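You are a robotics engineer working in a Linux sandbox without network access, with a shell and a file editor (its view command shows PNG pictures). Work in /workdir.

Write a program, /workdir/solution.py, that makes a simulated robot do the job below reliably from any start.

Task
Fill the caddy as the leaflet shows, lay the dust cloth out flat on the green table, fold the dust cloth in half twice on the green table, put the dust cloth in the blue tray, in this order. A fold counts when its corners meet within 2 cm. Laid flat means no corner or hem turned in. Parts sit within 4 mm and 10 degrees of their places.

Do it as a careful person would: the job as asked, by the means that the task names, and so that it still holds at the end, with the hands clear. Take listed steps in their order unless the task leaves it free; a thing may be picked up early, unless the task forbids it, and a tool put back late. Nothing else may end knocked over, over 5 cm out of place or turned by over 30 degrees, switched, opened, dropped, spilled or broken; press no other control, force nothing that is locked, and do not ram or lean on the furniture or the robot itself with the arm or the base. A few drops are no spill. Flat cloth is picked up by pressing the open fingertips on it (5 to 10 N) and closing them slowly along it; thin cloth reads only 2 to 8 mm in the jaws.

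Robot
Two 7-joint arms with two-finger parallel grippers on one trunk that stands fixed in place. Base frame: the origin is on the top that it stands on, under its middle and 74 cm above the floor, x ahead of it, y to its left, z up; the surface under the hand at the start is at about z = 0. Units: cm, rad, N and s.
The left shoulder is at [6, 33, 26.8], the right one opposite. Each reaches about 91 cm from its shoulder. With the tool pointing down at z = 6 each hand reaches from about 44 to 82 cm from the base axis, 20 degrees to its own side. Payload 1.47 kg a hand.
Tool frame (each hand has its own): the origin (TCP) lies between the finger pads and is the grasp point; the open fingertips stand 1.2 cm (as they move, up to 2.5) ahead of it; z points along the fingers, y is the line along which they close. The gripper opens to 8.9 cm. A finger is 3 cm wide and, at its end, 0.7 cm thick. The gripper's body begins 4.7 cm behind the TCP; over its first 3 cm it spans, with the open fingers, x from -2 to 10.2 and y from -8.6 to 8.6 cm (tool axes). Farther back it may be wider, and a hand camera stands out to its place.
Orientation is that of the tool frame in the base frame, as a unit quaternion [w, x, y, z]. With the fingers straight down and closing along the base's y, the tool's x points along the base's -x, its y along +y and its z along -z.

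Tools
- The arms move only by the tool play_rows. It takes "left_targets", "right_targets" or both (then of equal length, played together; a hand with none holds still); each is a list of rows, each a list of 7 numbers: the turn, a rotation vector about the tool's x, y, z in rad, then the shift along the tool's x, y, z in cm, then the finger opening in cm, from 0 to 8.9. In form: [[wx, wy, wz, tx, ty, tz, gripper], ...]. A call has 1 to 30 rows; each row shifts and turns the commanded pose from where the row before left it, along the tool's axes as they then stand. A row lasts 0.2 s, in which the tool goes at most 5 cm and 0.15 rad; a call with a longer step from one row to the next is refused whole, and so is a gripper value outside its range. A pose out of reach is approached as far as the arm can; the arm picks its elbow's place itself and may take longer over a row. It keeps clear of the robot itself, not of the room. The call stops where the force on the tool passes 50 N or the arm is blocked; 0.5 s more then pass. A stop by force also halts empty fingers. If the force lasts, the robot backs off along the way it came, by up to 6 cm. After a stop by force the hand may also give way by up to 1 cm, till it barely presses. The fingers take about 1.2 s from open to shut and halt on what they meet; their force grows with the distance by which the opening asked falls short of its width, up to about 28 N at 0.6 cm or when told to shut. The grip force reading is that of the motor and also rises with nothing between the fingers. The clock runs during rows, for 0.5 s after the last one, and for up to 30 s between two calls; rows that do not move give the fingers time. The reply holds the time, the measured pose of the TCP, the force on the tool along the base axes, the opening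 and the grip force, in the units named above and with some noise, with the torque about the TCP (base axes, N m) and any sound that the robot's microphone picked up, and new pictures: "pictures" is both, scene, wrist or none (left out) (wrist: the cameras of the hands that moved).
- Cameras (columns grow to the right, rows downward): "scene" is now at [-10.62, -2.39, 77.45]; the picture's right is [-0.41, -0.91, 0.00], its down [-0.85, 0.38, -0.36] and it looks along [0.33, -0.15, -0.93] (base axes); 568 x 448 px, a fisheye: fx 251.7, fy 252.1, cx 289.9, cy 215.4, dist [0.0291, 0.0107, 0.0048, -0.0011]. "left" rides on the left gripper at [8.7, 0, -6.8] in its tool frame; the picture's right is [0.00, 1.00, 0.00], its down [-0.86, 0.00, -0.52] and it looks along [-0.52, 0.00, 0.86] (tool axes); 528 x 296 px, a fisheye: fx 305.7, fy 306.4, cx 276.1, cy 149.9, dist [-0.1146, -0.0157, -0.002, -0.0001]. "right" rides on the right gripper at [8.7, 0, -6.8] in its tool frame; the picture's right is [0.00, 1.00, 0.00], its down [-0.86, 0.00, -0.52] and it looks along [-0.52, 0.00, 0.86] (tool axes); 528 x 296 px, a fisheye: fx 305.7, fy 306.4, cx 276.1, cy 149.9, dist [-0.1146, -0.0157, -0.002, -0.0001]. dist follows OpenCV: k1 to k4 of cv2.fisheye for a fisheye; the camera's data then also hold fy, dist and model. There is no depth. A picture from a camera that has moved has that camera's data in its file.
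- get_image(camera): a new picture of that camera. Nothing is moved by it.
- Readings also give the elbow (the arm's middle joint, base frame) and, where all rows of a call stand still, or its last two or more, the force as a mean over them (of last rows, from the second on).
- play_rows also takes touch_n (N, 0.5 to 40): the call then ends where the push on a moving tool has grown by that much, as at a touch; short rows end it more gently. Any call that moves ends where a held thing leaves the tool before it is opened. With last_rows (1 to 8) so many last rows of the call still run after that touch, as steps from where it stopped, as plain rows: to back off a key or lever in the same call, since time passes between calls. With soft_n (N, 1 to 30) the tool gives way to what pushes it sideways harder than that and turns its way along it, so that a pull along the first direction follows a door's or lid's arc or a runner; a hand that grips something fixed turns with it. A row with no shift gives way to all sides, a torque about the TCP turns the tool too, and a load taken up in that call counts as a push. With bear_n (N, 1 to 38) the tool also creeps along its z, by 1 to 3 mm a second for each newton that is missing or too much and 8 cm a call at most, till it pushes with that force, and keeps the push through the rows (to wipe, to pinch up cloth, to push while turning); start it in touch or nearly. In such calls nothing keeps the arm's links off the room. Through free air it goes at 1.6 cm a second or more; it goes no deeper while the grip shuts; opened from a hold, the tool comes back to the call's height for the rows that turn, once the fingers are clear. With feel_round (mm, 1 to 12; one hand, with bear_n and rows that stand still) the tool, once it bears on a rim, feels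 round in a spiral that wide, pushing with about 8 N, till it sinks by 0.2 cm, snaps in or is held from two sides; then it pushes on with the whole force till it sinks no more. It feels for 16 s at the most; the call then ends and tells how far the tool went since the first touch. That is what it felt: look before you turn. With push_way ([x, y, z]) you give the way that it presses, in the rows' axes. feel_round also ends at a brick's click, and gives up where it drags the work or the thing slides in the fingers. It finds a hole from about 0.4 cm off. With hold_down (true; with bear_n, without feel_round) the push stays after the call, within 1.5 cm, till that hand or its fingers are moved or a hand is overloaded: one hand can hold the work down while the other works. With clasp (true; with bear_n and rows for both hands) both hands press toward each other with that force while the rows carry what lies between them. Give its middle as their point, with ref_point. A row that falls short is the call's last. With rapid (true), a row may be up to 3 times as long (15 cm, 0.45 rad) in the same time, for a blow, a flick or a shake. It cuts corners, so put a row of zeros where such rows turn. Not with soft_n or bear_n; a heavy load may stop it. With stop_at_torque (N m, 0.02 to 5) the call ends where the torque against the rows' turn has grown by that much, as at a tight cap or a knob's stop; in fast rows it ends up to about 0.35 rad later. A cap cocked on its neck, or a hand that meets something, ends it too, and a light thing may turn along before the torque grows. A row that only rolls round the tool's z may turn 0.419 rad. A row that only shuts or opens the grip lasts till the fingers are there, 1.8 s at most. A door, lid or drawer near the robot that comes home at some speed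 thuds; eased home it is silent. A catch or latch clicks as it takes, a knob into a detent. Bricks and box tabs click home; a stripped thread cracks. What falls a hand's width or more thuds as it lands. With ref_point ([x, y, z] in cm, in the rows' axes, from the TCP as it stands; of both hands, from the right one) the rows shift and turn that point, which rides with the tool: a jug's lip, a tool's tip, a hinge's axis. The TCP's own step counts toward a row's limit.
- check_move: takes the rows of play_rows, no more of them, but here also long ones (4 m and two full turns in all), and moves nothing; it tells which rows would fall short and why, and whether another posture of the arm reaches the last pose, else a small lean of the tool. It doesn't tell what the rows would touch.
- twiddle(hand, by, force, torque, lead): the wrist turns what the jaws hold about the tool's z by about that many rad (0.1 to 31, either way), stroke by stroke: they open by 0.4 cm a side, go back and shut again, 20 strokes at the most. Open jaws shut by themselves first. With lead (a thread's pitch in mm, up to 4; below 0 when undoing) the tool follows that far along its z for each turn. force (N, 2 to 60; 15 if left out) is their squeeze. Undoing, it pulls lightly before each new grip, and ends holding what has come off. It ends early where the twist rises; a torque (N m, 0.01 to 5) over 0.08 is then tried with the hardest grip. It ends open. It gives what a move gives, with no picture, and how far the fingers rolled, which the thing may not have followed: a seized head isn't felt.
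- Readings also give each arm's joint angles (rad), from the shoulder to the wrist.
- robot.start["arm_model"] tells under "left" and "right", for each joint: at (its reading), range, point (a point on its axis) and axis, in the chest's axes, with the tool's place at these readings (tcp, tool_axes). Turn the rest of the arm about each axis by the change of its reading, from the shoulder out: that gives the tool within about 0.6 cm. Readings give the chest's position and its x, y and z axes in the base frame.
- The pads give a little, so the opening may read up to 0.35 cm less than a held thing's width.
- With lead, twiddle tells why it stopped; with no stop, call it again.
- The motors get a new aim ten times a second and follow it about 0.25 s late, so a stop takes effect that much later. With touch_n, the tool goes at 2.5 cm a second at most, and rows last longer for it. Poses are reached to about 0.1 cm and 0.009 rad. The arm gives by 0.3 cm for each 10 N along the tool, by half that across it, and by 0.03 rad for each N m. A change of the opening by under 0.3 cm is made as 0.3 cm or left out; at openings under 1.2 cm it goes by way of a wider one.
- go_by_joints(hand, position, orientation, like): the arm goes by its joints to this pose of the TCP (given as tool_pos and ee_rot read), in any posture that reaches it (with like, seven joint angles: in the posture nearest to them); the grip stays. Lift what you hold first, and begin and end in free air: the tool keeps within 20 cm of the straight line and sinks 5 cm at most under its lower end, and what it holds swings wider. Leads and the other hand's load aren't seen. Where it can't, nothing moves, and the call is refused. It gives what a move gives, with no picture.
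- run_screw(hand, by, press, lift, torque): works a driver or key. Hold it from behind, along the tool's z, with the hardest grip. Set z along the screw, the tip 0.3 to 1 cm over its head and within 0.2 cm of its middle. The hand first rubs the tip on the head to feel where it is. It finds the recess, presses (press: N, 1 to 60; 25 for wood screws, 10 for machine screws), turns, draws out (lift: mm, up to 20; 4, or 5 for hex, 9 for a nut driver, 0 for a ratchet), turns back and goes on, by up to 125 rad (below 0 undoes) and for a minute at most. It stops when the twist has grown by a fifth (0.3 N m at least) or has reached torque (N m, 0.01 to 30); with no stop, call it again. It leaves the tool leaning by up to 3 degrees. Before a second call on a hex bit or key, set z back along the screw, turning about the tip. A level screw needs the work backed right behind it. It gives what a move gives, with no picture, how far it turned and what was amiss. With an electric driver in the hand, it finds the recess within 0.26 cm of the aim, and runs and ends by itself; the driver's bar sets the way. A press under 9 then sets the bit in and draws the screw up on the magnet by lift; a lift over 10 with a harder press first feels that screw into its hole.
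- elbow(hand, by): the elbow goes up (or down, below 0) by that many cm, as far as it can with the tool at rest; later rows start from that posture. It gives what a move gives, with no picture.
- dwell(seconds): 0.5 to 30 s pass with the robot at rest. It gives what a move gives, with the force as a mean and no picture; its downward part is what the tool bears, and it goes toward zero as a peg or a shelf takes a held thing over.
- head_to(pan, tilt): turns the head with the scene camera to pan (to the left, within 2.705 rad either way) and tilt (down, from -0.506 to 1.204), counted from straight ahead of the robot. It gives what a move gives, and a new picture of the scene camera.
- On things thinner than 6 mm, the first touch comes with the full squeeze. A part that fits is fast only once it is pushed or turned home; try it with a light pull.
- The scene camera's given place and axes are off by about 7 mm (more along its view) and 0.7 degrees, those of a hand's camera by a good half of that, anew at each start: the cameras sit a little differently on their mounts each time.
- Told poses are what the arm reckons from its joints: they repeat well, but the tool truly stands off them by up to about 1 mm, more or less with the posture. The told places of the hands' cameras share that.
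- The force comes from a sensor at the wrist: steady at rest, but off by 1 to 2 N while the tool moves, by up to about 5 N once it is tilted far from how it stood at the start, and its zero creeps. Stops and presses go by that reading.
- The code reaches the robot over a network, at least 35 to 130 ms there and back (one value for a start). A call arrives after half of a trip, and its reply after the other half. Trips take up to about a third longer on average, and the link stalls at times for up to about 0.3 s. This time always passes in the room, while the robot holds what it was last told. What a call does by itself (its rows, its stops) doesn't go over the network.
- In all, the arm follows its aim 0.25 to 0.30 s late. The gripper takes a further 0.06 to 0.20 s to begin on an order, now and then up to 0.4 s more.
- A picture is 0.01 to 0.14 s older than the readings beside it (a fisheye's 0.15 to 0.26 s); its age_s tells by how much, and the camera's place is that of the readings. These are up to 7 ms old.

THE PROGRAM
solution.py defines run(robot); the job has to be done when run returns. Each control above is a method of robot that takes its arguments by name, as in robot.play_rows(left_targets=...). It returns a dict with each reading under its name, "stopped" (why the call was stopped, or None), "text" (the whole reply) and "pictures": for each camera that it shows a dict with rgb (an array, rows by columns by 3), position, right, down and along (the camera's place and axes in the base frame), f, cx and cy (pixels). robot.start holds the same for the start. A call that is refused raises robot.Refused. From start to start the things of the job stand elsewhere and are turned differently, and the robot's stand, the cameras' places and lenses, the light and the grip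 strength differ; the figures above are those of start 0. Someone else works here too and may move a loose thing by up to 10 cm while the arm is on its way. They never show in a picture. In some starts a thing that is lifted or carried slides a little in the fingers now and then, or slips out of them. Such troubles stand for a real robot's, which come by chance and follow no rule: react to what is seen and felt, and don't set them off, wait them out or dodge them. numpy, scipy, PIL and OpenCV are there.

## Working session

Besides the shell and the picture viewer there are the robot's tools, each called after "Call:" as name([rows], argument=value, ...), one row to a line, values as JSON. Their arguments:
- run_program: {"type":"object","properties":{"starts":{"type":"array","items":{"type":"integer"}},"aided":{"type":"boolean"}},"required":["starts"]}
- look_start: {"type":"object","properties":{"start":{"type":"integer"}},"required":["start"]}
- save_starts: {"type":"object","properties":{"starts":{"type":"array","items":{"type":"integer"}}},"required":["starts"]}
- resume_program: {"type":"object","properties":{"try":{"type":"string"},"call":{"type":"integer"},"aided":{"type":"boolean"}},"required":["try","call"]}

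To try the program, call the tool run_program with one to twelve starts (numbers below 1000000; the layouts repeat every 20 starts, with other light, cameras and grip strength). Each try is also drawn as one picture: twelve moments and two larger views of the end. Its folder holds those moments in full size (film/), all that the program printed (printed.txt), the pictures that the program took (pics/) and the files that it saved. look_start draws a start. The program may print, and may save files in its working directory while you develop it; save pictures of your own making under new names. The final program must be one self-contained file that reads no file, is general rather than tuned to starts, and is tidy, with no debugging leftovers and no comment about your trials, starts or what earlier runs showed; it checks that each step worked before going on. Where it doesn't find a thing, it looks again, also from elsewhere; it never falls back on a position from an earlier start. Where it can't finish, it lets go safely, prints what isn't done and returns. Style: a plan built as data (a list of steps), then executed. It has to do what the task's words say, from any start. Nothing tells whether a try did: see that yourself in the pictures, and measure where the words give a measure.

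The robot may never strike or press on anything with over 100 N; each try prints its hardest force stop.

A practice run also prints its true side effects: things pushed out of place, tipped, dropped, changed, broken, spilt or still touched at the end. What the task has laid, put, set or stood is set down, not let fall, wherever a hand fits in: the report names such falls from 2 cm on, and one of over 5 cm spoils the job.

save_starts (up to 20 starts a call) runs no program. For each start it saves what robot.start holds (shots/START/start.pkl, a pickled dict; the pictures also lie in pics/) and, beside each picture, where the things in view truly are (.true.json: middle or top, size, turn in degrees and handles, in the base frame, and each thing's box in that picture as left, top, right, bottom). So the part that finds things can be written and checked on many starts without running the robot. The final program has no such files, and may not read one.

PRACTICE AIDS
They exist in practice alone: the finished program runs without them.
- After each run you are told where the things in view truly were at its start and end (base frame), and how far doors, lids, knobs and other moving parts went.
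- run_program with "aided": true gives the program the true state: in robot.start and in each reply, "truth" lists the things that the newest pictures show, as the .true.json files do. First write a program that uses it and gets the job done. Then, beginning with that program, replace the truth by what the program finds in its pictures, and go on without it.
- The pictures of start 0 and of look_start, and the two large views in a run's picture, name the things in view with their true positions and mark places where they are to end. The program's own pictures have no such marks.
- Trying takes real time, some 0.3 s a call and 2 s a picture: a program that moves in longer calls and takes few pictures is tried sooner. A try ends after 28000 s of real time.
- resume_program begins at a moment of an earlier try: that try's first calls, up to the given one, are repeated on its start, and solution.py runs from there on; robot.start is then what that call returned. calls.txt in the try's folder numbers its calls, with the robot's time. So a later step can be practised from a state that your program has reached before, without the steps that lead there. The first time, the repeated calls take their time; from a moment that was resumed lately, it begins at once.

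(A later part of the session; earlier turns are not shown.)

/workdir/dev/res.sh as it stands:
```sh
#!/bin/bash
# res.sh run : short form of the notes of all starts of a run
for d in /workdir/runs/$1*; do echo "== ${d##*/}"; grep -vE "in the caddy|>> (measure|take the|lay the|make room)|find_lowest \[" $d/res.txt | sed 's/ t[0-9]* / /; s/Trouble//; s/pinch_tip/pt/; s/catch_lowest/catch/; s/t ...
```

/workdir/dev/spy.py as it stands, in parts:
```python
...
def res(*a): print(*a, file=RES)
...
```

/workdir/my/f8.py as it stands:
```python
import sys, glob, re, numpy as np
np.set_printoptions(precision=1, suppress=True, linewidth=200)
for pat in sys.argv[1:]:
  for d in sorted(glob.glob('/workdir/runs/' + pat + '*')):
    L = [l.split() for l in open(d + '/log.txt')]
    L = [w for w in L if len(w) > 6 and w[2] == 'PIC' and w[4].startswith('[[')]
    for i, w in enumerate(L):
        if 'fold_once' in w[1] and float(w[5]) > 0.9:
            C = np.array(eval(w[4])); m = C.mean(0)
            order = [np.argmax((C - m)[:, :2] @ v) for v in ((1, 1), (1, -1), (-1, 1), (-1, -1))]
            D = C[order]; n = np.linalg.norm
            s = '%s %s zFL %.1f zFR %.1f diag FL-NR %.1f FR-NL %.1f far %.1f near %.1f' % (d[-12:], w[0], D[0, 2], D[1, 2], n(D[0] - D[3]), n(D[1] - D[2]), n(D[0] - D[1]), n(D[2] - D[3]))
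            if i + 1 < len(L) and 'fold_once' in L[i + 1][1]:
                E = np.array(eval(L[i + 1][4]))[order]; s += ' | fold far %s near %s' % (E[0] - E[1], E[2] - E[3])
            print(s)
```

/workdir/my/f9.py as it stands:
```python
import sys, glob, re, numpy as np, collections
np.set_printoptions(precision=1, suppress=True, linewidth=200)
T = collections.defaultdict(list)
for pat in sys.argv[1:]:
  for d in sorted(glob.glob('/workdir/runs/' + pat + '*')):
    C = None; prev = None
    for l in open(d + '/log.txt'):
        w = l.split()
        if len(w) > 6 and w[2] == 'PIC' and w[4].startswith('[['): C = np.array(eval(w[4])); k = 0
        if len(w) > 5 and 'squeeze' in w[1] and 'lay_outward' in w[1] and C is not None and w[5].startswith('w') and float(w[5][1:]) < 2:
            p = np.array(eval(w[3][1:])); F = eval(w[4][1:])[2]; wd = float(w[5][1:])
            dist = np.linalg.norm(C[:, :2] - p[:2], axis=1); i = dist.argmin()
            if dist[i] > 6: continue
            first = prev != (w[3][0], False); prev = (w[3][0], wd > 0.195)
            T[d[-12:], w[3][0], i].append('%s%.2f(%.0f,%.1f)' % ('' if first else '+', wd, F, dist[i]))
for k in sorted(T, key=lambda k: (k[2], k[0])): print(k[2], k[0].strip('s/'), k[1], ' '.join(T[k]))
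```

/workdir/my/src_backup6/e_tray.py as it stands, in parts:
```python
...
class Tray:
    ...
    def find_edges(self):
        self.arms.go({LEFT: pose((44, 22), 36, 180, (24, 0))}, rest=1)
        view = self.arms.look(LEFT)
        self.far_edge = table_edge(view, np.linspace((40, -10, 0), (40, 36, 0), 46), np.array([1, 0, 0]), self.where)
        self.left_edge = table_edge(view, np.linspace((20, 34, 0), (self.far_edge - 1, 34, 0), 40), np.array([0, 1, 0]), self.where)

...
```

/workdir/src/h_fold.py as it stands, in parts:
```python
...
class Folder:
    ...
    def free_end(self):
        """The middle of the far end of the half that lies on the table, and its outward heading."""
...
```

```bash
cd /workdir; cat > dev/res2.sh <<'E'
#!/bin/bash
/workdir/dev/res.sh $1 | sed 's/ M \(ok\|NO\) mid \[[^]]*\] way [^ ]*/ \1/; s/ w \[[^]]*\]//g; s/n[0-9]* catch . w [0-9.]* | //g; s/n[0-9]* pt . ok w [0-9.]* | //g; s/n[0-9]* find_edges[^|]*| //; s/stretch ok/s/g; s/is_covered/cov/g; s/n[0-9]* free_end[^|]*| //; s/grip_at_edge/grip/; s/ open [0-9.]* top/ top/' | grep -v '>>' | sed '/ x 4[0-9]/s/ T \[.*//' | cut -c1-260 | awk '{printf "%s%s", (/^==|!!/?"\n":" "), $0} END{print ""}'
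E
chmod +x dev/res2.sh; dev/res2.sh 067; python3 my/f8.py 067; python3 my/f9.py 067 | awk '{printf "%s; ", $0}'
```

```text
== 067_start122 n178 s 52.0 | n186 cov NO | n193 s 40.1 |  n200 NO 30.3 x 43.3 flaw 1.1 n217 s 38.5 |  n234 NO 30.9 x 44.8 flaw 1.0 n251 s 39.1 |  n267 ok 30.9 x 45.0 flaw 0.4 n270 ok 31.0 x 45.1 flaw 0.4 n282 ok 31.0 x 22.1 flaw 0.3 T [31.5, 31.5, 0.2, 0.2, 31.6, 31.4] top 1.0 n293 grip [0.28, 0.32] |  n304 ok 15.3 x 22.0 flaw 0.3 T [0.7, 0.6, 0.3, 0.2, 0.7, 0.5] top 1.8 n328 grip [0.53, 0.56] |  n336 ok 21.6 x 14.7 flaw 0.5 T [0.7, 0.4, 0.2, 0.4, 0.8, 0.4] top 2.6
== 067_start125 n272 s 52.0 | n280 cov NO | n287 s 40.1 |  n295 NO 30.2 x 43.9 flaw 2.3 n312 s 38.4 |  n328 ok 30.9 x 44.7 flaw 0.6 n331 ok 31.0 x 44.7 flaw 0.6 n343 ok 30.9 x 22.2 flaw 0.6 T [31.3, 31.5, 7.7, 3.5, 35.0, 27.9] top 3.2
n354 !! ('the fingers did not get all the layers of the cloth') @ fold_again>grip n415 s 51.9 | n425 cov NO | n432 s 40.8 |  n440 NO 25.9 x 43.8 flaw 3.4 n457 s 38.6 |  n473 ok 30.9 x 44.7 flaw 0.7 n476 ok 30.9 x 44.8 flaw 0.7 n487 NO 31.4 x 22.2 flaw 1.0 T [31.2, 31.8, 1.6, 1.0, 32.7, 30.3] top 1.8
n487 !! ('the edges of the cloth do not meet') @ fold_once>inspect n540 lowest? z19 | n555 s 44.9 | n576 s 52.0 | n584 cov NO | n591 s 40.1 |  n599 NO 29.9 x 43.8 flaw 2.5 n616 s 38.7 |  n632 ok 30.8 x 44.6 flaw 0.6 n635 ok 31.0 x 44.7 flaw 0.6 n647 ok 30.9 x 22.1 flaw 0.4 T [31.3, 31.4, 0.3, 0.4, 31.0, 31.7] top 0.6 n658 grip [0.33, 0.26] |  n669 ok 15.6 x 22.0 flaw 0.4 T [1.1, 0.5, 0.3, 0.4, 0.8, 0.7] top 1.9 n695 grip [0.53, 0.53] |  n704 ok 21.5 x 14.6 flaw 0.7 T [0.9, 0.3, 0.2, 0.6, 0.9, 0.4] top 2.6
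== 067_start126 n159 lowest? z23 | n193 s 50.4 | n202 cov ok | n223 s 52.0 | n232 cov NO | n239 s 39.6 |  n247 NO 27.1 x 43.5 flaw 2.7 n264 s 39.2 |  n280 ok 30.9 x 44.8 flaw 0.6 n283 ok 30.9 x 44.8 flaw 0.6 n295 ok 31.0 x 22.1 flaw 0.3 T [31.3, 31.4, 0.4, 0.6, 30.9, 31.8] top 0.8 n306 grip [0.27, 0.3] |  n316 ok 15.5 x 22.1 flaw 0.3 T [0.9, 0.2, 0.2, 0.6, 0.8, 0.5] top 1.8 n351 grip [0.49, 0.72] |  n359 ok 21.6 x 14.7 flaw 0.6 T [0.9, 0.2, 0.2, 0.6, 0.8, 0.4] top 2.5
== 067_start128 n175 s 50.4 | n183 cov NO | n190 s 40.3 |  n197 NO 30.4 x 43.6 flaw 0.9 n214 s 39.1 |  n231 ok 31.1 x 44.8 flaw 0.5 n234 ok 31.2 x 44.9 flaw 0.5 n245 ok 31.1 x 22.1 flaw 0.4 T [31.3, 31.3, 0.2, 0.3, 31.2, 31.4] top 0.8 n256 grip [0.31, 0.29] |  n267 ok 15.2 x 21.9 flaw 0.4 T [0.8, 0.4, 0.1, 0.4, 0.7, 0.5] top 1.7 n291 grip [0.48, 0.43] |  n299 ok 21.5 x 14.5 flaw 0.3 T [0.9, 0.5, 0.4, 0.2, 0.6, 0.8] top 2.2
== 067_start139 n176 s 52.0 | n184 cov NO | n191 s 39.5 |  n198 NO 30.2 x 44.1 flaw 1.6 n215 s 38.8 |  n232 ok 31.0 x 44.9 flaw 0.7 n235 ok 30.9 x 44.9 flaw 0.7 n245 ok 31.1 x 22.2 flaw 0.4 T [31.2, 31.2, 0.7, 0.4, 30.9, 31.5] top 0.6 n255 grip [0.32, 0.28] |  n266 ok 15.6 x 22.0 flaw 0.4 T [1.8, 0.9, 1.0, 0.5, 1.2, 1.4] top 1.9 n290 grip [0.52, 0.56] |  n298 ok 21.6 x 15.0 flaw 0.5 T [1.7, 0.7, 1.0, 0.5, 1.3, 1.2] top 2.4
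== 067_start86 n186 s 52.1 | n195 cov NO | n202 s 39.9 |  n210 NO 25.8 x 35.4 flaw 9.0 T [30.8, 24.0, 31.2, 41.8, 17.8, 43.7] top 3.8
n212 !! ('the cloth has not come open') @ lay_flat>lay_outward n248 lowest? z31 | n283 s 48.4 | n292 cov ok | n313 s 52.1 | n321 cov ok | n341 s 52.0 | n349 cov NO | n356 s 37.7 |  n364 NO 27.8 x 43.1 flaw 3.3 n381 s 39.2 |  n397 NO 30.8 x 44.8 flaw 1.5 n413 s 39.4 |  n429 NO 30.9 x 44.9 flaw 1.5
n429 !! ('the cloth does not lie flat') @ lay_flat n465 lowest? z32 | n493 lowest? z37 | n508 s 32.5 | n529 s 48.1 | n537 cov ok | n558 s 52.0 | n566 cov NO | n573 s 39.0 |  n581 NO 29.9 x 43.1 flaw 1.9 n598 s 38.9 |  n614 ok 30.9 x 44.6 flaw 0.5 n617 ok 30.9 x 44.7 flaw 0.6 n629 ok 31.1 x 22.0 flaw 0.3 T [29.6, 31.1, 2.8, 0.5, 31.5, 29.2] top 0.8 n640 grip [0.32, 0.29] |  n650 ok 15.4 x 22.0 flaw 0.4 T [1.5, 2.3, 1.9, 0.5, 2.1, 1.4] top 2.3 n676 grip [0.52, 0.56] |  n684 ok 21.5 x 14.9 flaw 0.5 T [0.4, 1.2, 1.1, 0.5, 1.3, 0.5] top 2.6
067_start122 270 zFL 0.2 zFR 0.1 diag FL-NR 54.9 FR-NL 55.1 far 45.4 near 45.0 | fold far [ 0.1  0.1 -0.1] near [ 0.1  0.  -0.2]
067_start125 331 zFL 0.1 zFR 0.1 diag FL-NR 54.4 FR-NL 54.9 far 45.1 near 44.6 | fold far [2.9 7.1 0.1] near [3.4 0.7 0. ]
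067_start125 476 zFL 0.3 zFR 0.3 diag FL-NR 54.0 FR-NL 55.5 far 45.1 near 44.5 | fold far [-0.9  0.2 -0.4] near [-1.5  0.2 -0.5]
067_start125 635 zFL 0.1 zFR 0.1 diag FL-NR 54.3 FR-NL 55.0 far 45.0 near 44.5 | fold far [-0.3  0.1 -0.1] near [-0.4  0.  -0.2]
067_start126 283 zFL 0.3 zFR 0.1 diag FL-NR 54.4 FR-NL 55.6 far 45.4 near 44.7 | fold far [-0.4 -0.1 -0.1] near [-0.5 -0.3  0. ]
067_start128 234 zFL 0.1 zFR 0.2 diag FL-NR 54.5 FR-NL 55.1 far 45.2 near 44.6 | fold far [-0.1  0.  -0.2] near [-0.1 -0.2 -0.2]
067_start139 235 zFL 0.8 zFR 0.5 diag FL-NR 54.1 FR-NL 55.1 far 45.0 near 44.5 | fold far [-0.3  0.3 -0.5] near [-0.3 -0.2 -0.2]
/067_start86 617 zFL 0.1 zFR 0.6 diag FL-NR 55.0 FR-NL 53.8 far 45.1 near 44.3 | fold far [ 0.4  0.1 -0.2] near [2.  1.9 0. ]
```

View /workdir/runs/067_start128/film.png

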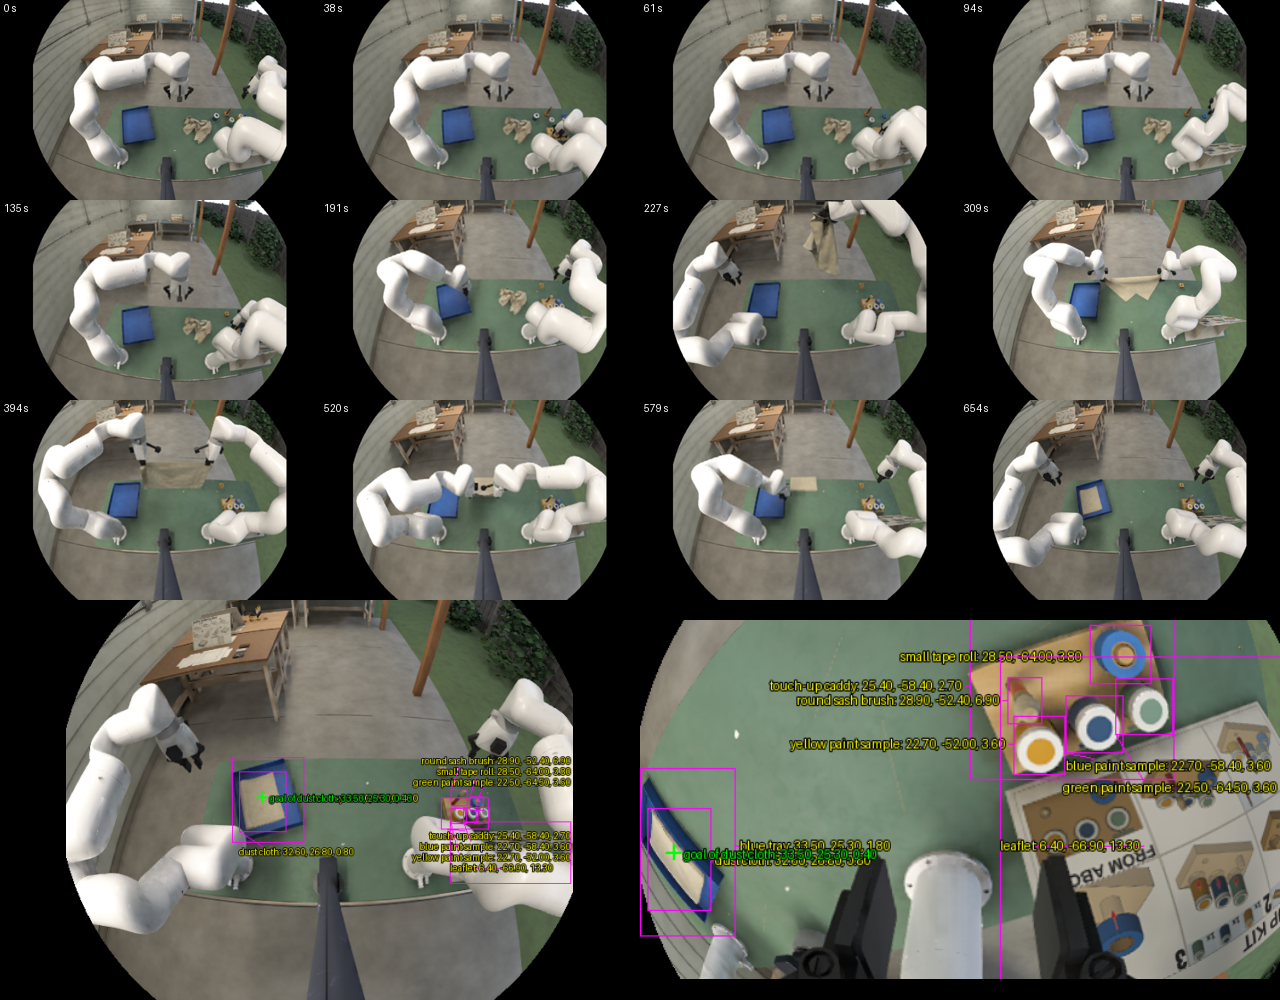

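```bash
cd /workdir; wc -l src/*.py; cat dev/build.sh; ls
```

```text
  323 src/a_base.py
  187 src/b_parts.py
  124 src/c_arms.py
  335 src/d_caddy.py
  133 src/e_tray.py
  307 src/f_cloth.py
  192 src/g_spread.py
  117 src/h_fold.py
   53 src/i_plan.py
 1771 total
#!/bin/bash
cd /workdir; cat src/*.py > solution.py
if [ -n "$1" ]; then cat dev/spy.py "$1" >> solution.py; fi
python3 -m py_compile solution.py && wc -l solution.py
__pycache__
dev
my
pics
runs
shots
solution.py
src
start0
```

```bash
cd /workdir; cat src/a_base.py src/b_parts.py
```

```text
"""Fill the caddy, then spread the dust cloth, fold it twice and put it in the tray.

Lengths are in cm and angles in degrees.  A pose is (x, y, z, yaw, lean_x, lean_y); for a
hand, the lean is how far its fingers point away from straight down, and toward where.
"""
import math

import cv2
import numpy as np
from scipy.ndimage import gaussian_filter1d, grey_opening
from scipy.optimize import least_squares
from scipy.spatial.transform import Rotation

LEFT, RIGHT = 'left', 'right'
OTHER, SIDE = {LEFT: RIGHT, RIGHT: LEFT}, {LEFT: 1, RIGHT: -1}
SHOULDER = {LEFT: np.array([6.0, 33.0]), RIGHT: np.array([6.0, -33.0])}
UP = np.array([0.0, 0.0, 1.0])
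FINGERS_DOWN = np.diag([-1.0, 1.0, -1.0])
WIDE_OPEN = 8.9


class Trouble(Exception):
    """A step did not come off."""


# ---------------------------------------------------------------- geometry

def norm(v):
    return np.linalg.norm(v, axis=-1)


def unit(angle):
    return np.array([math.cos(math.radians(angle)), math.sin(math.radians(angle))])


def heading(v):
    return math.degrees(math.atan2(v[1], v[0]))


def cross(a, b):
    return a[..., 0] * b[..., 1] - a[..., 1] * b[..., 0]


def nearest(angle, reference, period=360):
    """The equivalent of an angle that lies nearest to a reference."""
    return reference + (angle - reference + period / 2) % period - period / 2


def rotation(vector):
    return cv2.Rodrigues(np.radians(np.asarray(vector, float)))[0]


def pose(xy, z=0.0, yaw=0.0, lean=(0.0, 0.0)):
    return np.array([xy[0], xy[1], z, yaw, lean[0], lean[1]], float)


def frame(p):
    return rotation([p[5], -p[4], 0]) @ rotation([0, 0, p[3]])


def tool_axes(p):
    return frame(p) @ FINGERS_DOWN


def pose_of(place, axes, yaw_near):
    """The pose with this place and frame."""
    up = axes[:, 2]
    lean = -up[:2] / (norm(up[:2]) + 1e-12) * math.degrees(math.acos(np.clip(up[2], -1, 1)))
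    ahead = rotation([lean[1], -lean[0], 0]).T @ axes[:, 0]
    return pose(place, place[2], nearest(heading(ahead), yaw_near), lean)


def carried(thing, before, after):
    """Where a thing goes that rides with something which goes from one pose to another."""
    return pose_of(to_base(after, to_local(before, thing[:3])), frame(after) @ frame(before).T @ frame(thing),
                   thing[3] + after[3] - before[3])


def to_base(p, points):
    return np.asarray(points, float) @ frame(p).T + p[:3]


def to_local(p, points):
    return (np.asarray(points, float) - p[:3]) @ frame(p)


def meeting_point(rays):
    """The point nearest to some rays, each a start and a direction, and by how much it misses them."""
    across = [np.eye(3) - np.outer(way, way) / (way @ way) for _, way in rays]
    point = np.linalg.solve(sum(across), sum(a @ start for a, (start, _) in zip(across, rays)))
    return point, max(norm(a @ (point - start)) for a, (start, _) in zip(across, rays))


def at_height(p, z):
    return np.array([p[0], p[1], z, *p[3:]])


def shifted(p, xy=(0.0, 0.0), z=0.0):
    return p + [xy[0], xy[1], z, 0, 0, 0]


def azimuth(hand, xy):
    return heading(np.asarray(xy[:2]) - SHOULDER[hand])


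def easy_pose(hand, xy, z, pitch=0.0, turn=0.0):
    """Hand pose with the wrist turned from its middle and the fingers pitched to the camera's side."""
    way = azimuth(hand, xy) + turn
    return pose(xy, z, way + 180, unit(way) * pitch)


def fingertips(xy, z, yaw, lean=(0, 0), opening=0.0, finger=0):
    """The hand pose that puts the fingertips, or with finger +1 or -1 one of them, at a place."""
    p = pose(xy, z, yaw, lean)
    reach = np.interp(opening, (2.8, 4.4, 5.9, 7.3, 8.9), (2.6, 2.45, 2.2, 1.85, 1.2))
    return np.concatenate([to_base(p, (0, -finger * opening / 2, reach)), p[3:]])


def upright(hand, xy, z, yaw):
    """Fingertips at a place, with no more lean than keeps the wrist away from the arm's own foot."""
    slope = np.clip((23.5 - norm(np.asarray(xy[:2]) - SHOULDER[hand])) / 29.6, 0, 0.5)
    return fingertips(xy, z, yaw, -unit(azimuth(hand, xy)) * math.degrees(math.asin(slope)))


def side_by_side(xy, z, way, span, pitch=0.0, opening=0.0):
    """Both hands abreast, closing along a heading and pitched back against it, placed by their lower fingertips."""
    return {hand: fingertips(np.asarray(xy[:2]) + unit(way + 90) * side * span / 2, z, way + 270, -unit(way) * pitch,
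                             opening, np.sign(pitch)) for hand, side in SIDE.items()}


# ---------------------------------------------------------------- pictures

class Grid:
    """Cells over a part of the table; rows run along x and columns along y."""

    def __init__(self, x_from, x_to, y_from, y_to, cell):
        self.cell = cell
        self.origin = np.array([x_from, y_from], float)
        self.xy = np.stack(np.meshgrid(np.arange(x_from, x_to, cell), np.arange(y_from, y_to, cell),
                                       indexing='ij'), -1)
        self.possible = np.ones(self.xy.shape[:2], bool)

    @classmethod
    def around(cls, xy, radius, cell):
        return cls(xy[0] - radius, xy[0] + radius + cell / 2, xy[1] - radius, xy[1] + radius + cell / 2, cell)

    def points(self, z):
        return np.dstack([self.xy, np.full(self.xy.shape[:2], float(z))])


class View:
    """A fisheye picture with the place it was taken from."""

    def __init__(self, picture, mount):
        self.rgb = picture['rgb'].astype(np.float32)
        self.focus = np.array([picture['f'], picture['fy']])
        self.middle = np.array([picture['cx'], picture['cy']])
        self.distortion = np.array(picture['dist'])
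        self.told_place = np.array(picture['position'], float)
        self.told_axes = np.array([picture['right'], picture['down'], picture['along']], float).T
        self.remount(mount)

    def remount(self, mount):
        """Correct the told place by a shift and a turn of the camera on its mount."""
        self.place = self.told_place + self.told_axes @ mount[:3]
        self.axes = self.told_axes @ rotation(mount[3:])

    def project(self, points):
        q = (np.asarray(points, float) - self.place) @ self.axes
        off_axis = norm(q[..., :2]) + 1e-9
        angle = np.arctan2(off_axis, q[..., 2])
        bent = angle * (1 + sum(k * angle ** (2 * i + 2) for i, k in enumerate(self.distortion)))
        pixels = q[..., :2] * (bent / off_axis)[..., None] * self.focus + self.middle
        pixels[angle > 1.05] = -99
        return pixels.astype(np.float32)

    def colours(self, points):
        """The colours seen at a table of points; NaN where they are out of the picture."""
        return cv2.remap(self.rgb, self.project(points), None, cv2.INTER_LINEAR, borderValue=(np.nan,) * 3)


def warmth(rgb):
    return rgb[..., 0] - rgb[..., 2]


def blueness(rgb):
    return rgb[..., 2] - rgb[..., 0]


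def whiteness(rgb):
    return np.minimum(rgb[..., 0], rgb[..., 2])


def redness(rgb):
    return 100 * np.log((rgb[..., 0] + 12) / (rgb[..., 1] + 12))


def deep_redness(rgb):
    return redness(rgb) - 0.5 * rgb[..., 1]


def lightness(rgb):
    return rgb[..., 0]


def match(image, grid, paint, radius, yaws=(0,)):
    """Best likeness of an image to a pattern paint(u, v) at each cell, and the yaw that gives it."""
    xy = Grid.around((0, 0), round(radius / grid.cell) * grid.cell, grid.cell).xy
    seen = (~np.isnan(image)).astype(np.float32)
    image = np.nan_to_num(image - np.nansum(image) / max(seen.sum(), 1)).astype(np.float32)
    best, best_yaw = np.zeros(image.shape), np.zeros(image.shape)

    def total(values, kernel):
        return cv2.filter2D(values, -1, kernel.astype(np.float32), borderType=cv2.BORDER_CONSTANT)

    for yaw in yaws:
        pattern = paint(xy @ unit(yaw), xy @ unit(yaw + 90))
        used = ~np.isnan(pattern)
        pattern, used = np.nan_to_num(pattern), used / used.sum()
        share = total(seen, used) + 1e-6
        mean, pattern_mean = total(image, used) / share, total(seen, used * pattern) / share
        spread = total(image ** 2, used) / share - mean ** 2
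        pattern_spread = total(seen, used * pattern ** 2) / share - pattern_mean ** 2
        likeness = (total(image, used * pattern) / share - mean * pattern_mean) / np.sqrt(
            (np.maximum(spread, 0) + 40) * (np.maximum(pattern_spread, 0) + 1e-3))
        likeness *= np.clip(share / 0.75, 0, 1) * grid.possible
        best_yaw[likeness > best] = yaw
        best = np.maximum(best, likeness)
    return best, best_yaw


def peak(values):
    return np.unravel_index(np.argmax(values), values.shape)


# ---------------------------------------------------------------- fitting shapes to edges
# A shape is a function of the camera's place in the thing's own frame.  It gives the thing's
# visible edges, each as points, tangents, and the way in which a colour channel rises there.

def circle_edge(middle, radius, rising, count=32, facing=None, arc=72):
    """A level circle; the channel rises outward (+1) or inward (-1).  With facing, only that side."""
    angles = np.arange(count) * 2 * np.pi / count
    out = np.stack([np.cos(angles), np.sin(angles), 0 * angles], 1)
    if facing is not None:
        out = out[out[:, :2] @ facing[:2] > math.cos(math.radians(arc)) * norm(facing[:2])]
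    return middle + out * radius, np.cross(UP, out), out * rising


def line_edge(start, end, rising, count=16):
    points = np.linspace(start, end, count)
    tangent = (points[-1] - points[0]) / norm(points[-1] - points[0])
    return points, np.tile(tangent, (count, 1)), np.tile(rising, (count, 1))


def box_edges(camera, half, top):
    """The outline of a box on the table, with the channel rising inward."""
    edges = []
    for angle in (0, 90, 180, 270):
        out, along = np.append(unit(angle), 0), np.append(unit(angle + 90), 0)
        middle, reach = out * (np.abs(out[:2]) @ half), np.abs(along[:2]) @ half - 0.8
        if (camera - middle) @ out < 0:
            middle = middle + UP * top
        edges.append(line_edge(middle - along * reach, middle + along * reach, -out))
    return edges


def snap_edges(view, shape, channel, where, reach):
    """Pair the edge points of a shape with the rays on which the picture has those edges."""
    points, tangents, ways = map(np.vstack, zip(*shape(to_local(where, view.place))))
    step, rim = 0.03, 10
    offsets = np.arange(-reach - rim * step, reach + rim * step, step)
    probes = to_base(where, points[:, None] + ways[:, None] * offsets[:, None])
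    slope = gaussian_filter1d(channel(view.colours(probes)), 2.5, axis=1, order=1)[:, rim:-rim]
    in_view = ~np.isnan(slope).any(1)
    slope = np.nan_to_num(slope)
    steepest = slope.argmax(1)
    good = in_view & (steepest > 0) & (steepest < slope.shape[1] - 1) & (slope.max(1) > 1.2)
    steepest = steepest[good]
    before, top, after = (slope[good, steepest + i] for i in (-1, 0, 1))
    found = offsets[rim + steepest] + step * (before - after) / (2 * (before - 2 * top + after) - 1e-9)
    rays = (to_base(where, points[good] + ways[good] * found[:, None]) - view.place) @ view.axes
    return points[good], tangents[good], rays, len(points)


def edge_misses(view, pairs, where):
    """By how many pixels each edge point misses its ray."""
    points, tangents, rays, _ = pairs
    across = np.cross(rays @ view.axes.T, tangents @ frame(where).T)
    sight = to_base(where, points) - view.place
    return view.focus[0] * (across * sight).sum(1) / (norm(across) * norm(sight))


def fit_shape(views, shape, channel, guess, slack, reaches=(0.9, 0.5, 0.3), mount=None):
    """Fit a thing's pose, within a slack for each number, and the camera's mount if one is given.

    Returns the pose, the share of the edges that each view bears out, and the mount.
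    """
    slack = np.concatenate([slack, np.full(6, 0.0 if mount is None else 0.3)])
    start = np.concatenate([guess, np.zeros(6) if mount is None else mount])
    free = np.flatnonzero(slack)

    def apply(change):
        values = start.copy()
        values[free] += change
        if mount is not None:
            for view in views:
                view.remount(values[6:])
        return values

    def misses(change):
        where = apply(change)[:6]
        pixels = np.concatenate([edge_misses(v, p, where) for v, p in zip(views, pairs)]) / (2 * reach)
        return np.concatenate([np.sign(pixels) * np.sqrt(np.log1p(pixels ** 2)), 0.6 * change / slack[free]])

    change = np.zeros(len(free))
    for reach in reaches:
        where = apply(change)[:6]
        pairs = [snap_edges(view, shape, channel, where, reach) for view in views]
        change = least_squares(misses, change, max_nfev=25).x
    values = apply(change)
    shares = [np.sum(np.abs(edge_misses(v, p, values[:6])) < 1.5) / p[3] for v, p in zip(views, pairs)]
    return values[:6], shares, values[6:]


# ---------------------------------------------------------------- the caddy and its parts

CADDY_HALF, CADDY_TOP = np.array([10.02, 6.24]), 2.5
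WELLS = {'yellow pot': (6.21, 2.78), 'blue pot': (0.0, 2.78), 'green pot': (-6.21, 2.78)}
BRUSH_HOLE, PEG = (6.22, -3.32), (-5.48, -3.35)
WELL_RADIUS, HOLE_RADIUS, PEG_RADIUS, PEG_TOP = 2.32, 0.81, 1.1, 5.4
POT_HEIGHT, LID_RADIUS, DOT_RADIUS = 6.0, 2.27, 1.38
TAPE_HEIGHT, TAPE_RADIUS, CORE_RADIUS = 2.4, 2.55, 1.43
BRUSH_FOOT, BRUSH_LENGTH, BRUSH_RADIUS = 0.6, 12.5, 0.9
HANDLE_LENGTH, HANDLE_RADIUS, FERRULE_RADIUS = 7.43, 0.66, 0.8
BRUSH_BANDS = [(0.0, 7.2, (0.47, -0.52, -0.43)), (9.6, BRUSH_LENGTH, (0.5, 0.22, 0.12))]
PAINTS = {'yellow pot': (0.7, 0.24, -0.52), 'blue pot': (-0.33, -0.18, 0.25), 'green pot': (0.29, 0.29, 0.33)}
LEAFLET_HALF, LEAFLET_HEIGHT, LEAFLET_SLOPE, LEAFLET_DEPTH = 21.0, 26.5, 0.45, 19.3
FLAT_ON_TABLE = (5, 5, 0, 0, 0, 0)


def caddy_shape(camera):
    edges = [circle_edge((*well, CADDY_TOP), WELL_RADIUS, +1) for well in WELLS.values()]
    edges.append(circle_edge((*BRUSH_HOLE, CADDY_TOP), HOLE_RADIUS, +1, 16))
    return edges + box_edges(camera, CADDY_HALF, CADDY_TOP)


def pot_shape(camera):
    lid = UP * POT_HEIGHT
    return [circle_edge(lid, DOT_RADIUS, +1), circle_edge(lid, LID_RADIUS, -1, facing=-camera)]


def tape_shape(camera):
    top = UP * TAPE_HEIGHT
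    return [circle_edge(top, CORE_RADIUS, +1), circle_edge(top, TAPE_RADIUS, -1)]


def brush_shape(camera, lower_end=None):
    """The red handle: its sides, its upper end and, at a given height, the lower end of what shows of it."""
    def end(z, radius, rising):
        points, tangents, _ = circle_edge(UP * z, radius, +1, 60, facing=camera, arc=40)
        return points, tangents, np.tile(rising, (len(points), 1))

    side = np.append(unit(heading(camera) + 90), 0)
    edges = [line_edge(way * HANDLE_RADIUS + UP * 2.8, way * HANDLE_RADIUS + UP * 6.0, -way, 6) for way in (side, -side)]
    edges.append(end(HANDLE_LENGTH, FERRULE_RADIUS, -UP))
    return edges if lower_end is None else edges + [end(lower_end, HANDLE_RADIUS, UP)]


def caddy_pattern(u, v):
    outside = np.maximum(np.abs(u) - CADDY_HALF[0], np.abs(v) - CADDY_HALF[1])
    pattern = np.where(outside < 0, 1.0, np.where(outside < 2, 0.0, np.nan))
    for well in WELLS.values():
        pattern[np.hypot(u - well[0], v - well[1]) < WELL_RADIUS] = 0.35
    pattern[np.hypot(u - BRUSH_HOLE[0], v - BRUSH_HOLE[1]) < HOLE_RADIUS] = 0.1
    return pattern


def ring_pattern(inner, outer, middle):
    def pattern(u, v):
        r = np.hypot(u, v)
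        return np.select([r < inner, r < outer, r < outer + 0.9], [middle, 1.0, 0.15], np.nan)
    return pattern


def leaflet_pattern(u, v):
    """The foot of the leaflet's face lies along u, and the face leans back toward +v."""
    outside = np.maximum(np.abs(u) - LEAFLET_HALF, -v)
    return np.where((outside < 2.5) & (v < 2.5), (outside < 0) * 1.0, np.nan)


def best_place(views, grid, z, channel, pattern, radius, yaws=(0,)):
    """The pose at which one of the views looks most like a pattern at a height, and how much."""
    found = []
    for view in views:
        likeness, yaw = match(channel(view.colours(grid.points(z))), grid, pattern, radius, yaws)
        cell = peak(likeness)
        found.append((likeness[cell], pose(grid.xy[cell], 0, yaw[cell])))
    return max(found, key=lambda f: f[0])


def find_leaflet(views):
    """Pose of the middle of the leaflet's front foot, or None."""
    def paper(rgb):
        return np.clip(redness(rgb), -40, 0) + np.minimum(whiteness(rgb), 150) / 4
    likeness, where = best_place(views, Grid(2, 40, -112, -25, 0.5), 0, paper, leaflet_pattern, 24, range(60, 121, 3))
    return where if likeness > 0.55 else None


def find_caddy(views, grid, yaws=range(0, 360, 6)):
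    likeness, where = best_place(views, grid, CADDY_TOP, warmth, caddy_pattern, 14.5, yaws)
    return where if likeness > 0.6 else None


def lid_name(view, where):
    """Which pot it is, by the colour of its dot against its white lid."""
    dot, ring = (np.nanmedian(view.colours(to_base(where, circle_edge(UP * POT_HEIGHT, r, 1)[0])[None])[0], 0)
                 for r in (0.7, 1.8))
    red, _, blue = np.log((dot + 5) / (ring + 5))
    return 'yellow pot' if red - blue > 0.3 else 'blue pot' if blue - red > 0.35 else 'green pot'


def find_pot(views, grid, name, foot=0.0):
    found = []
    for view in views:
        likeness, _ = match(whiteness(view.colours(grid.points(foot + POT_HEIGHT))), grid,
                            ring_pattern(DOT_RADIUS, LID_RADIUS, 0.25), 3.3)
        while likeness.max() > 0.55:
            rough = pose(grid.xy[peak(likeness)], foot)
            likeness[norm(grid.xy - rough[:2]) < 3.5] = 0
            where, (share,), _ = fit_shape([view], pot_shape, whiteness, rough, FLAT_ON_TABLE, (0.5, 0.3))
            if share > 0.6 and lid_name(view, where) == name:
                found.append((share, where))
    return max(found, key=lambda f: f[0])[1] if found else None


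def find_tape(views, grid, foot=0.0):
    found = []
    for view in views:
        likeness, rough = best_place([view], grid, foot + TAPE_HEIGHT, blueness,
                                     ring_pattern(CORE_RADIUS, TAPE_RADIUS, 0.0), 3.6)
        if likeness > 0.55:
            where, (share,), _ = fit_shape([view], tape_shape, blueness, at_height(rough, foot), FLAT_ON_TABLE, (0.5, 0.3))
            found.append((share, where))
    share, where = max(found, key=lambda f: f[0], default=(0, None))
    return where if share > 0.6 else None


def find_brush(views, grid, foot=BRUSH_FOOT):
    """The brush stands where a plumb line runs through red from end to end of its handle; it may lean in its hole."""
    def red_along(view, heights):
        colours = [redness(view.colours(grid.points(foot + z))) for z in heights]
        return np.mean(np.clip((np.nan_to_num(colours) - 35) / 25, 0, 1), 0)

    score = sum(red_along(view, np.linspace(2.2, 6.2, 9)) - 0.5 * red_along(view, (-0.3, 7.6, 8.3)) for view in views)
    score *= grid.possible
    if score.max() < 0.35:
        return None
    leans = [np.zeros(2)] + [unit(way) * 11 for way in range(0, 360, 45)]
    guesses = [pose(grid.xy[peak(score)] + np.radians(lean) * 4.5, foot, 0, lean) for lean in leans]
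    fits = [fit_shape(views, lambda camera: brush_shape(camera, CADDY_TOP - BRUSH_FOOT), deep_redness, guess,
                      (5, 5, 0, 0, 4, 4), (0.7, 0.4, 0.3)) for guess in guesses]
    where, shares, _ = max(fits, key=lambda fit: round(np.mean(fit[1]), 1))
    if max(shares) < 0.85 and find_fallen(views, Grid.around(where, 10, 0.3), BRUSH_BANDS, BRUSH_LENGTH, BRUSH_RADIUS) is not None:
        return None
    if not 6 < norm(where[4:]) < 21 or max(shares) < 0.7 or foot != BRUSH_FOOT:
        plumb = pose(to_base(where, UP * HANDLE_LENGTH), foot)
        where, shares, _ = fit_shape(views, brush_shape, deep_redness, plumb, FLAT_ON_TABLE, (0.6, 0.4, 0.3))
    return where if max(shares) > 0.5 else None


def against_table(view, points):
    """The logarithm of the colours at a table of points, less that of the table's own colour."""
    rgb = view.colours(Grid(16, 46, -88, -20, 0.5).points(0))
    green = rgb[(redness(rgb) < -5) & (np.abs(blueness(rgb)) < 0.25 * rgb[..., 1])]
    return np.log((view.colours(points) + 6) / (np.median(green, 0) + 6 if len(green) else np.nan))


def find_fallen(views, grid, bands, length, radius):
    """The pose of a round part that lies on its side, or None.

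    Each band is where a colour begins and ends along the part, and that colour against the table's.
    """
    xy = Grid.around((0, 0), round(7 / grid.cell) * grid.cell, grid.cell).xy
    yaws = np.arange(0, 360, 8)
    scores = np.zeros((len(yaws), *grid.possible.shape))
    for view in views:
        colours, score = against_table(view, grid.points(2 * radius - 0.3)), np.ones_like(scores)
        for start, end, colour in bands:
            brighter = (colours - colour).mean(-1)
            off_tint = norm(colours - colour - brighter[..., None]) / (0.08 + 0.5 * np.std(colour))
            alike = np.nan_to_num(np.exp(-off_tint ** 2 - (brighter / 0.25) ** 2))
            for i, yaw in enumerate(yaws):
                along, across = xy @ unit(yaw) + length / 2, np.abs(xy @ unit(yaw + 90)) / radius
                band, beside = ((along > start) & (along < end) & wide for wide in (across < 0.55, np.abs(across - 1.8) < 0.3))
                score[i] *= np.maximum(cv2.filter2D(alike, -1, band / band.sum() - beside / beside.sum()), 0)
        scores += np.sqrt(score) * grid.possible
    turn, *cell = peak(scores)
    if scores.max() < 0.3 + 0.13 * len(views):
        return None
    middle = pose(grid.xy[tuple(cell)], radius, yaws[turn], unit(yaws[turn]) * -88)
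    return np.concatenate([to_base(middle, UP * -length / 2), middle[3:]])


def bare_spots(view):
    """The most open places on the table."""
    grid = Grid(16, 52, -92, -12, 0.5)
    colours = cv2.medianBlur(np.nan_to_num(against_table(view, grid.points(0)), nan=9), 5)
    bare = np.pad((colours.std(-1) < 0.05) & (np.abs(colours.mean(-1)) < 0.5), 1)
    clearance = cv2.distanceTransform(bare.astype(np.uint8), cv2.DIST_L2, 3)[1:-1:4, 1:-1:4]
    return grid.xy[::4, ::4][clearance >= 0.7 * clearance.max()]
```

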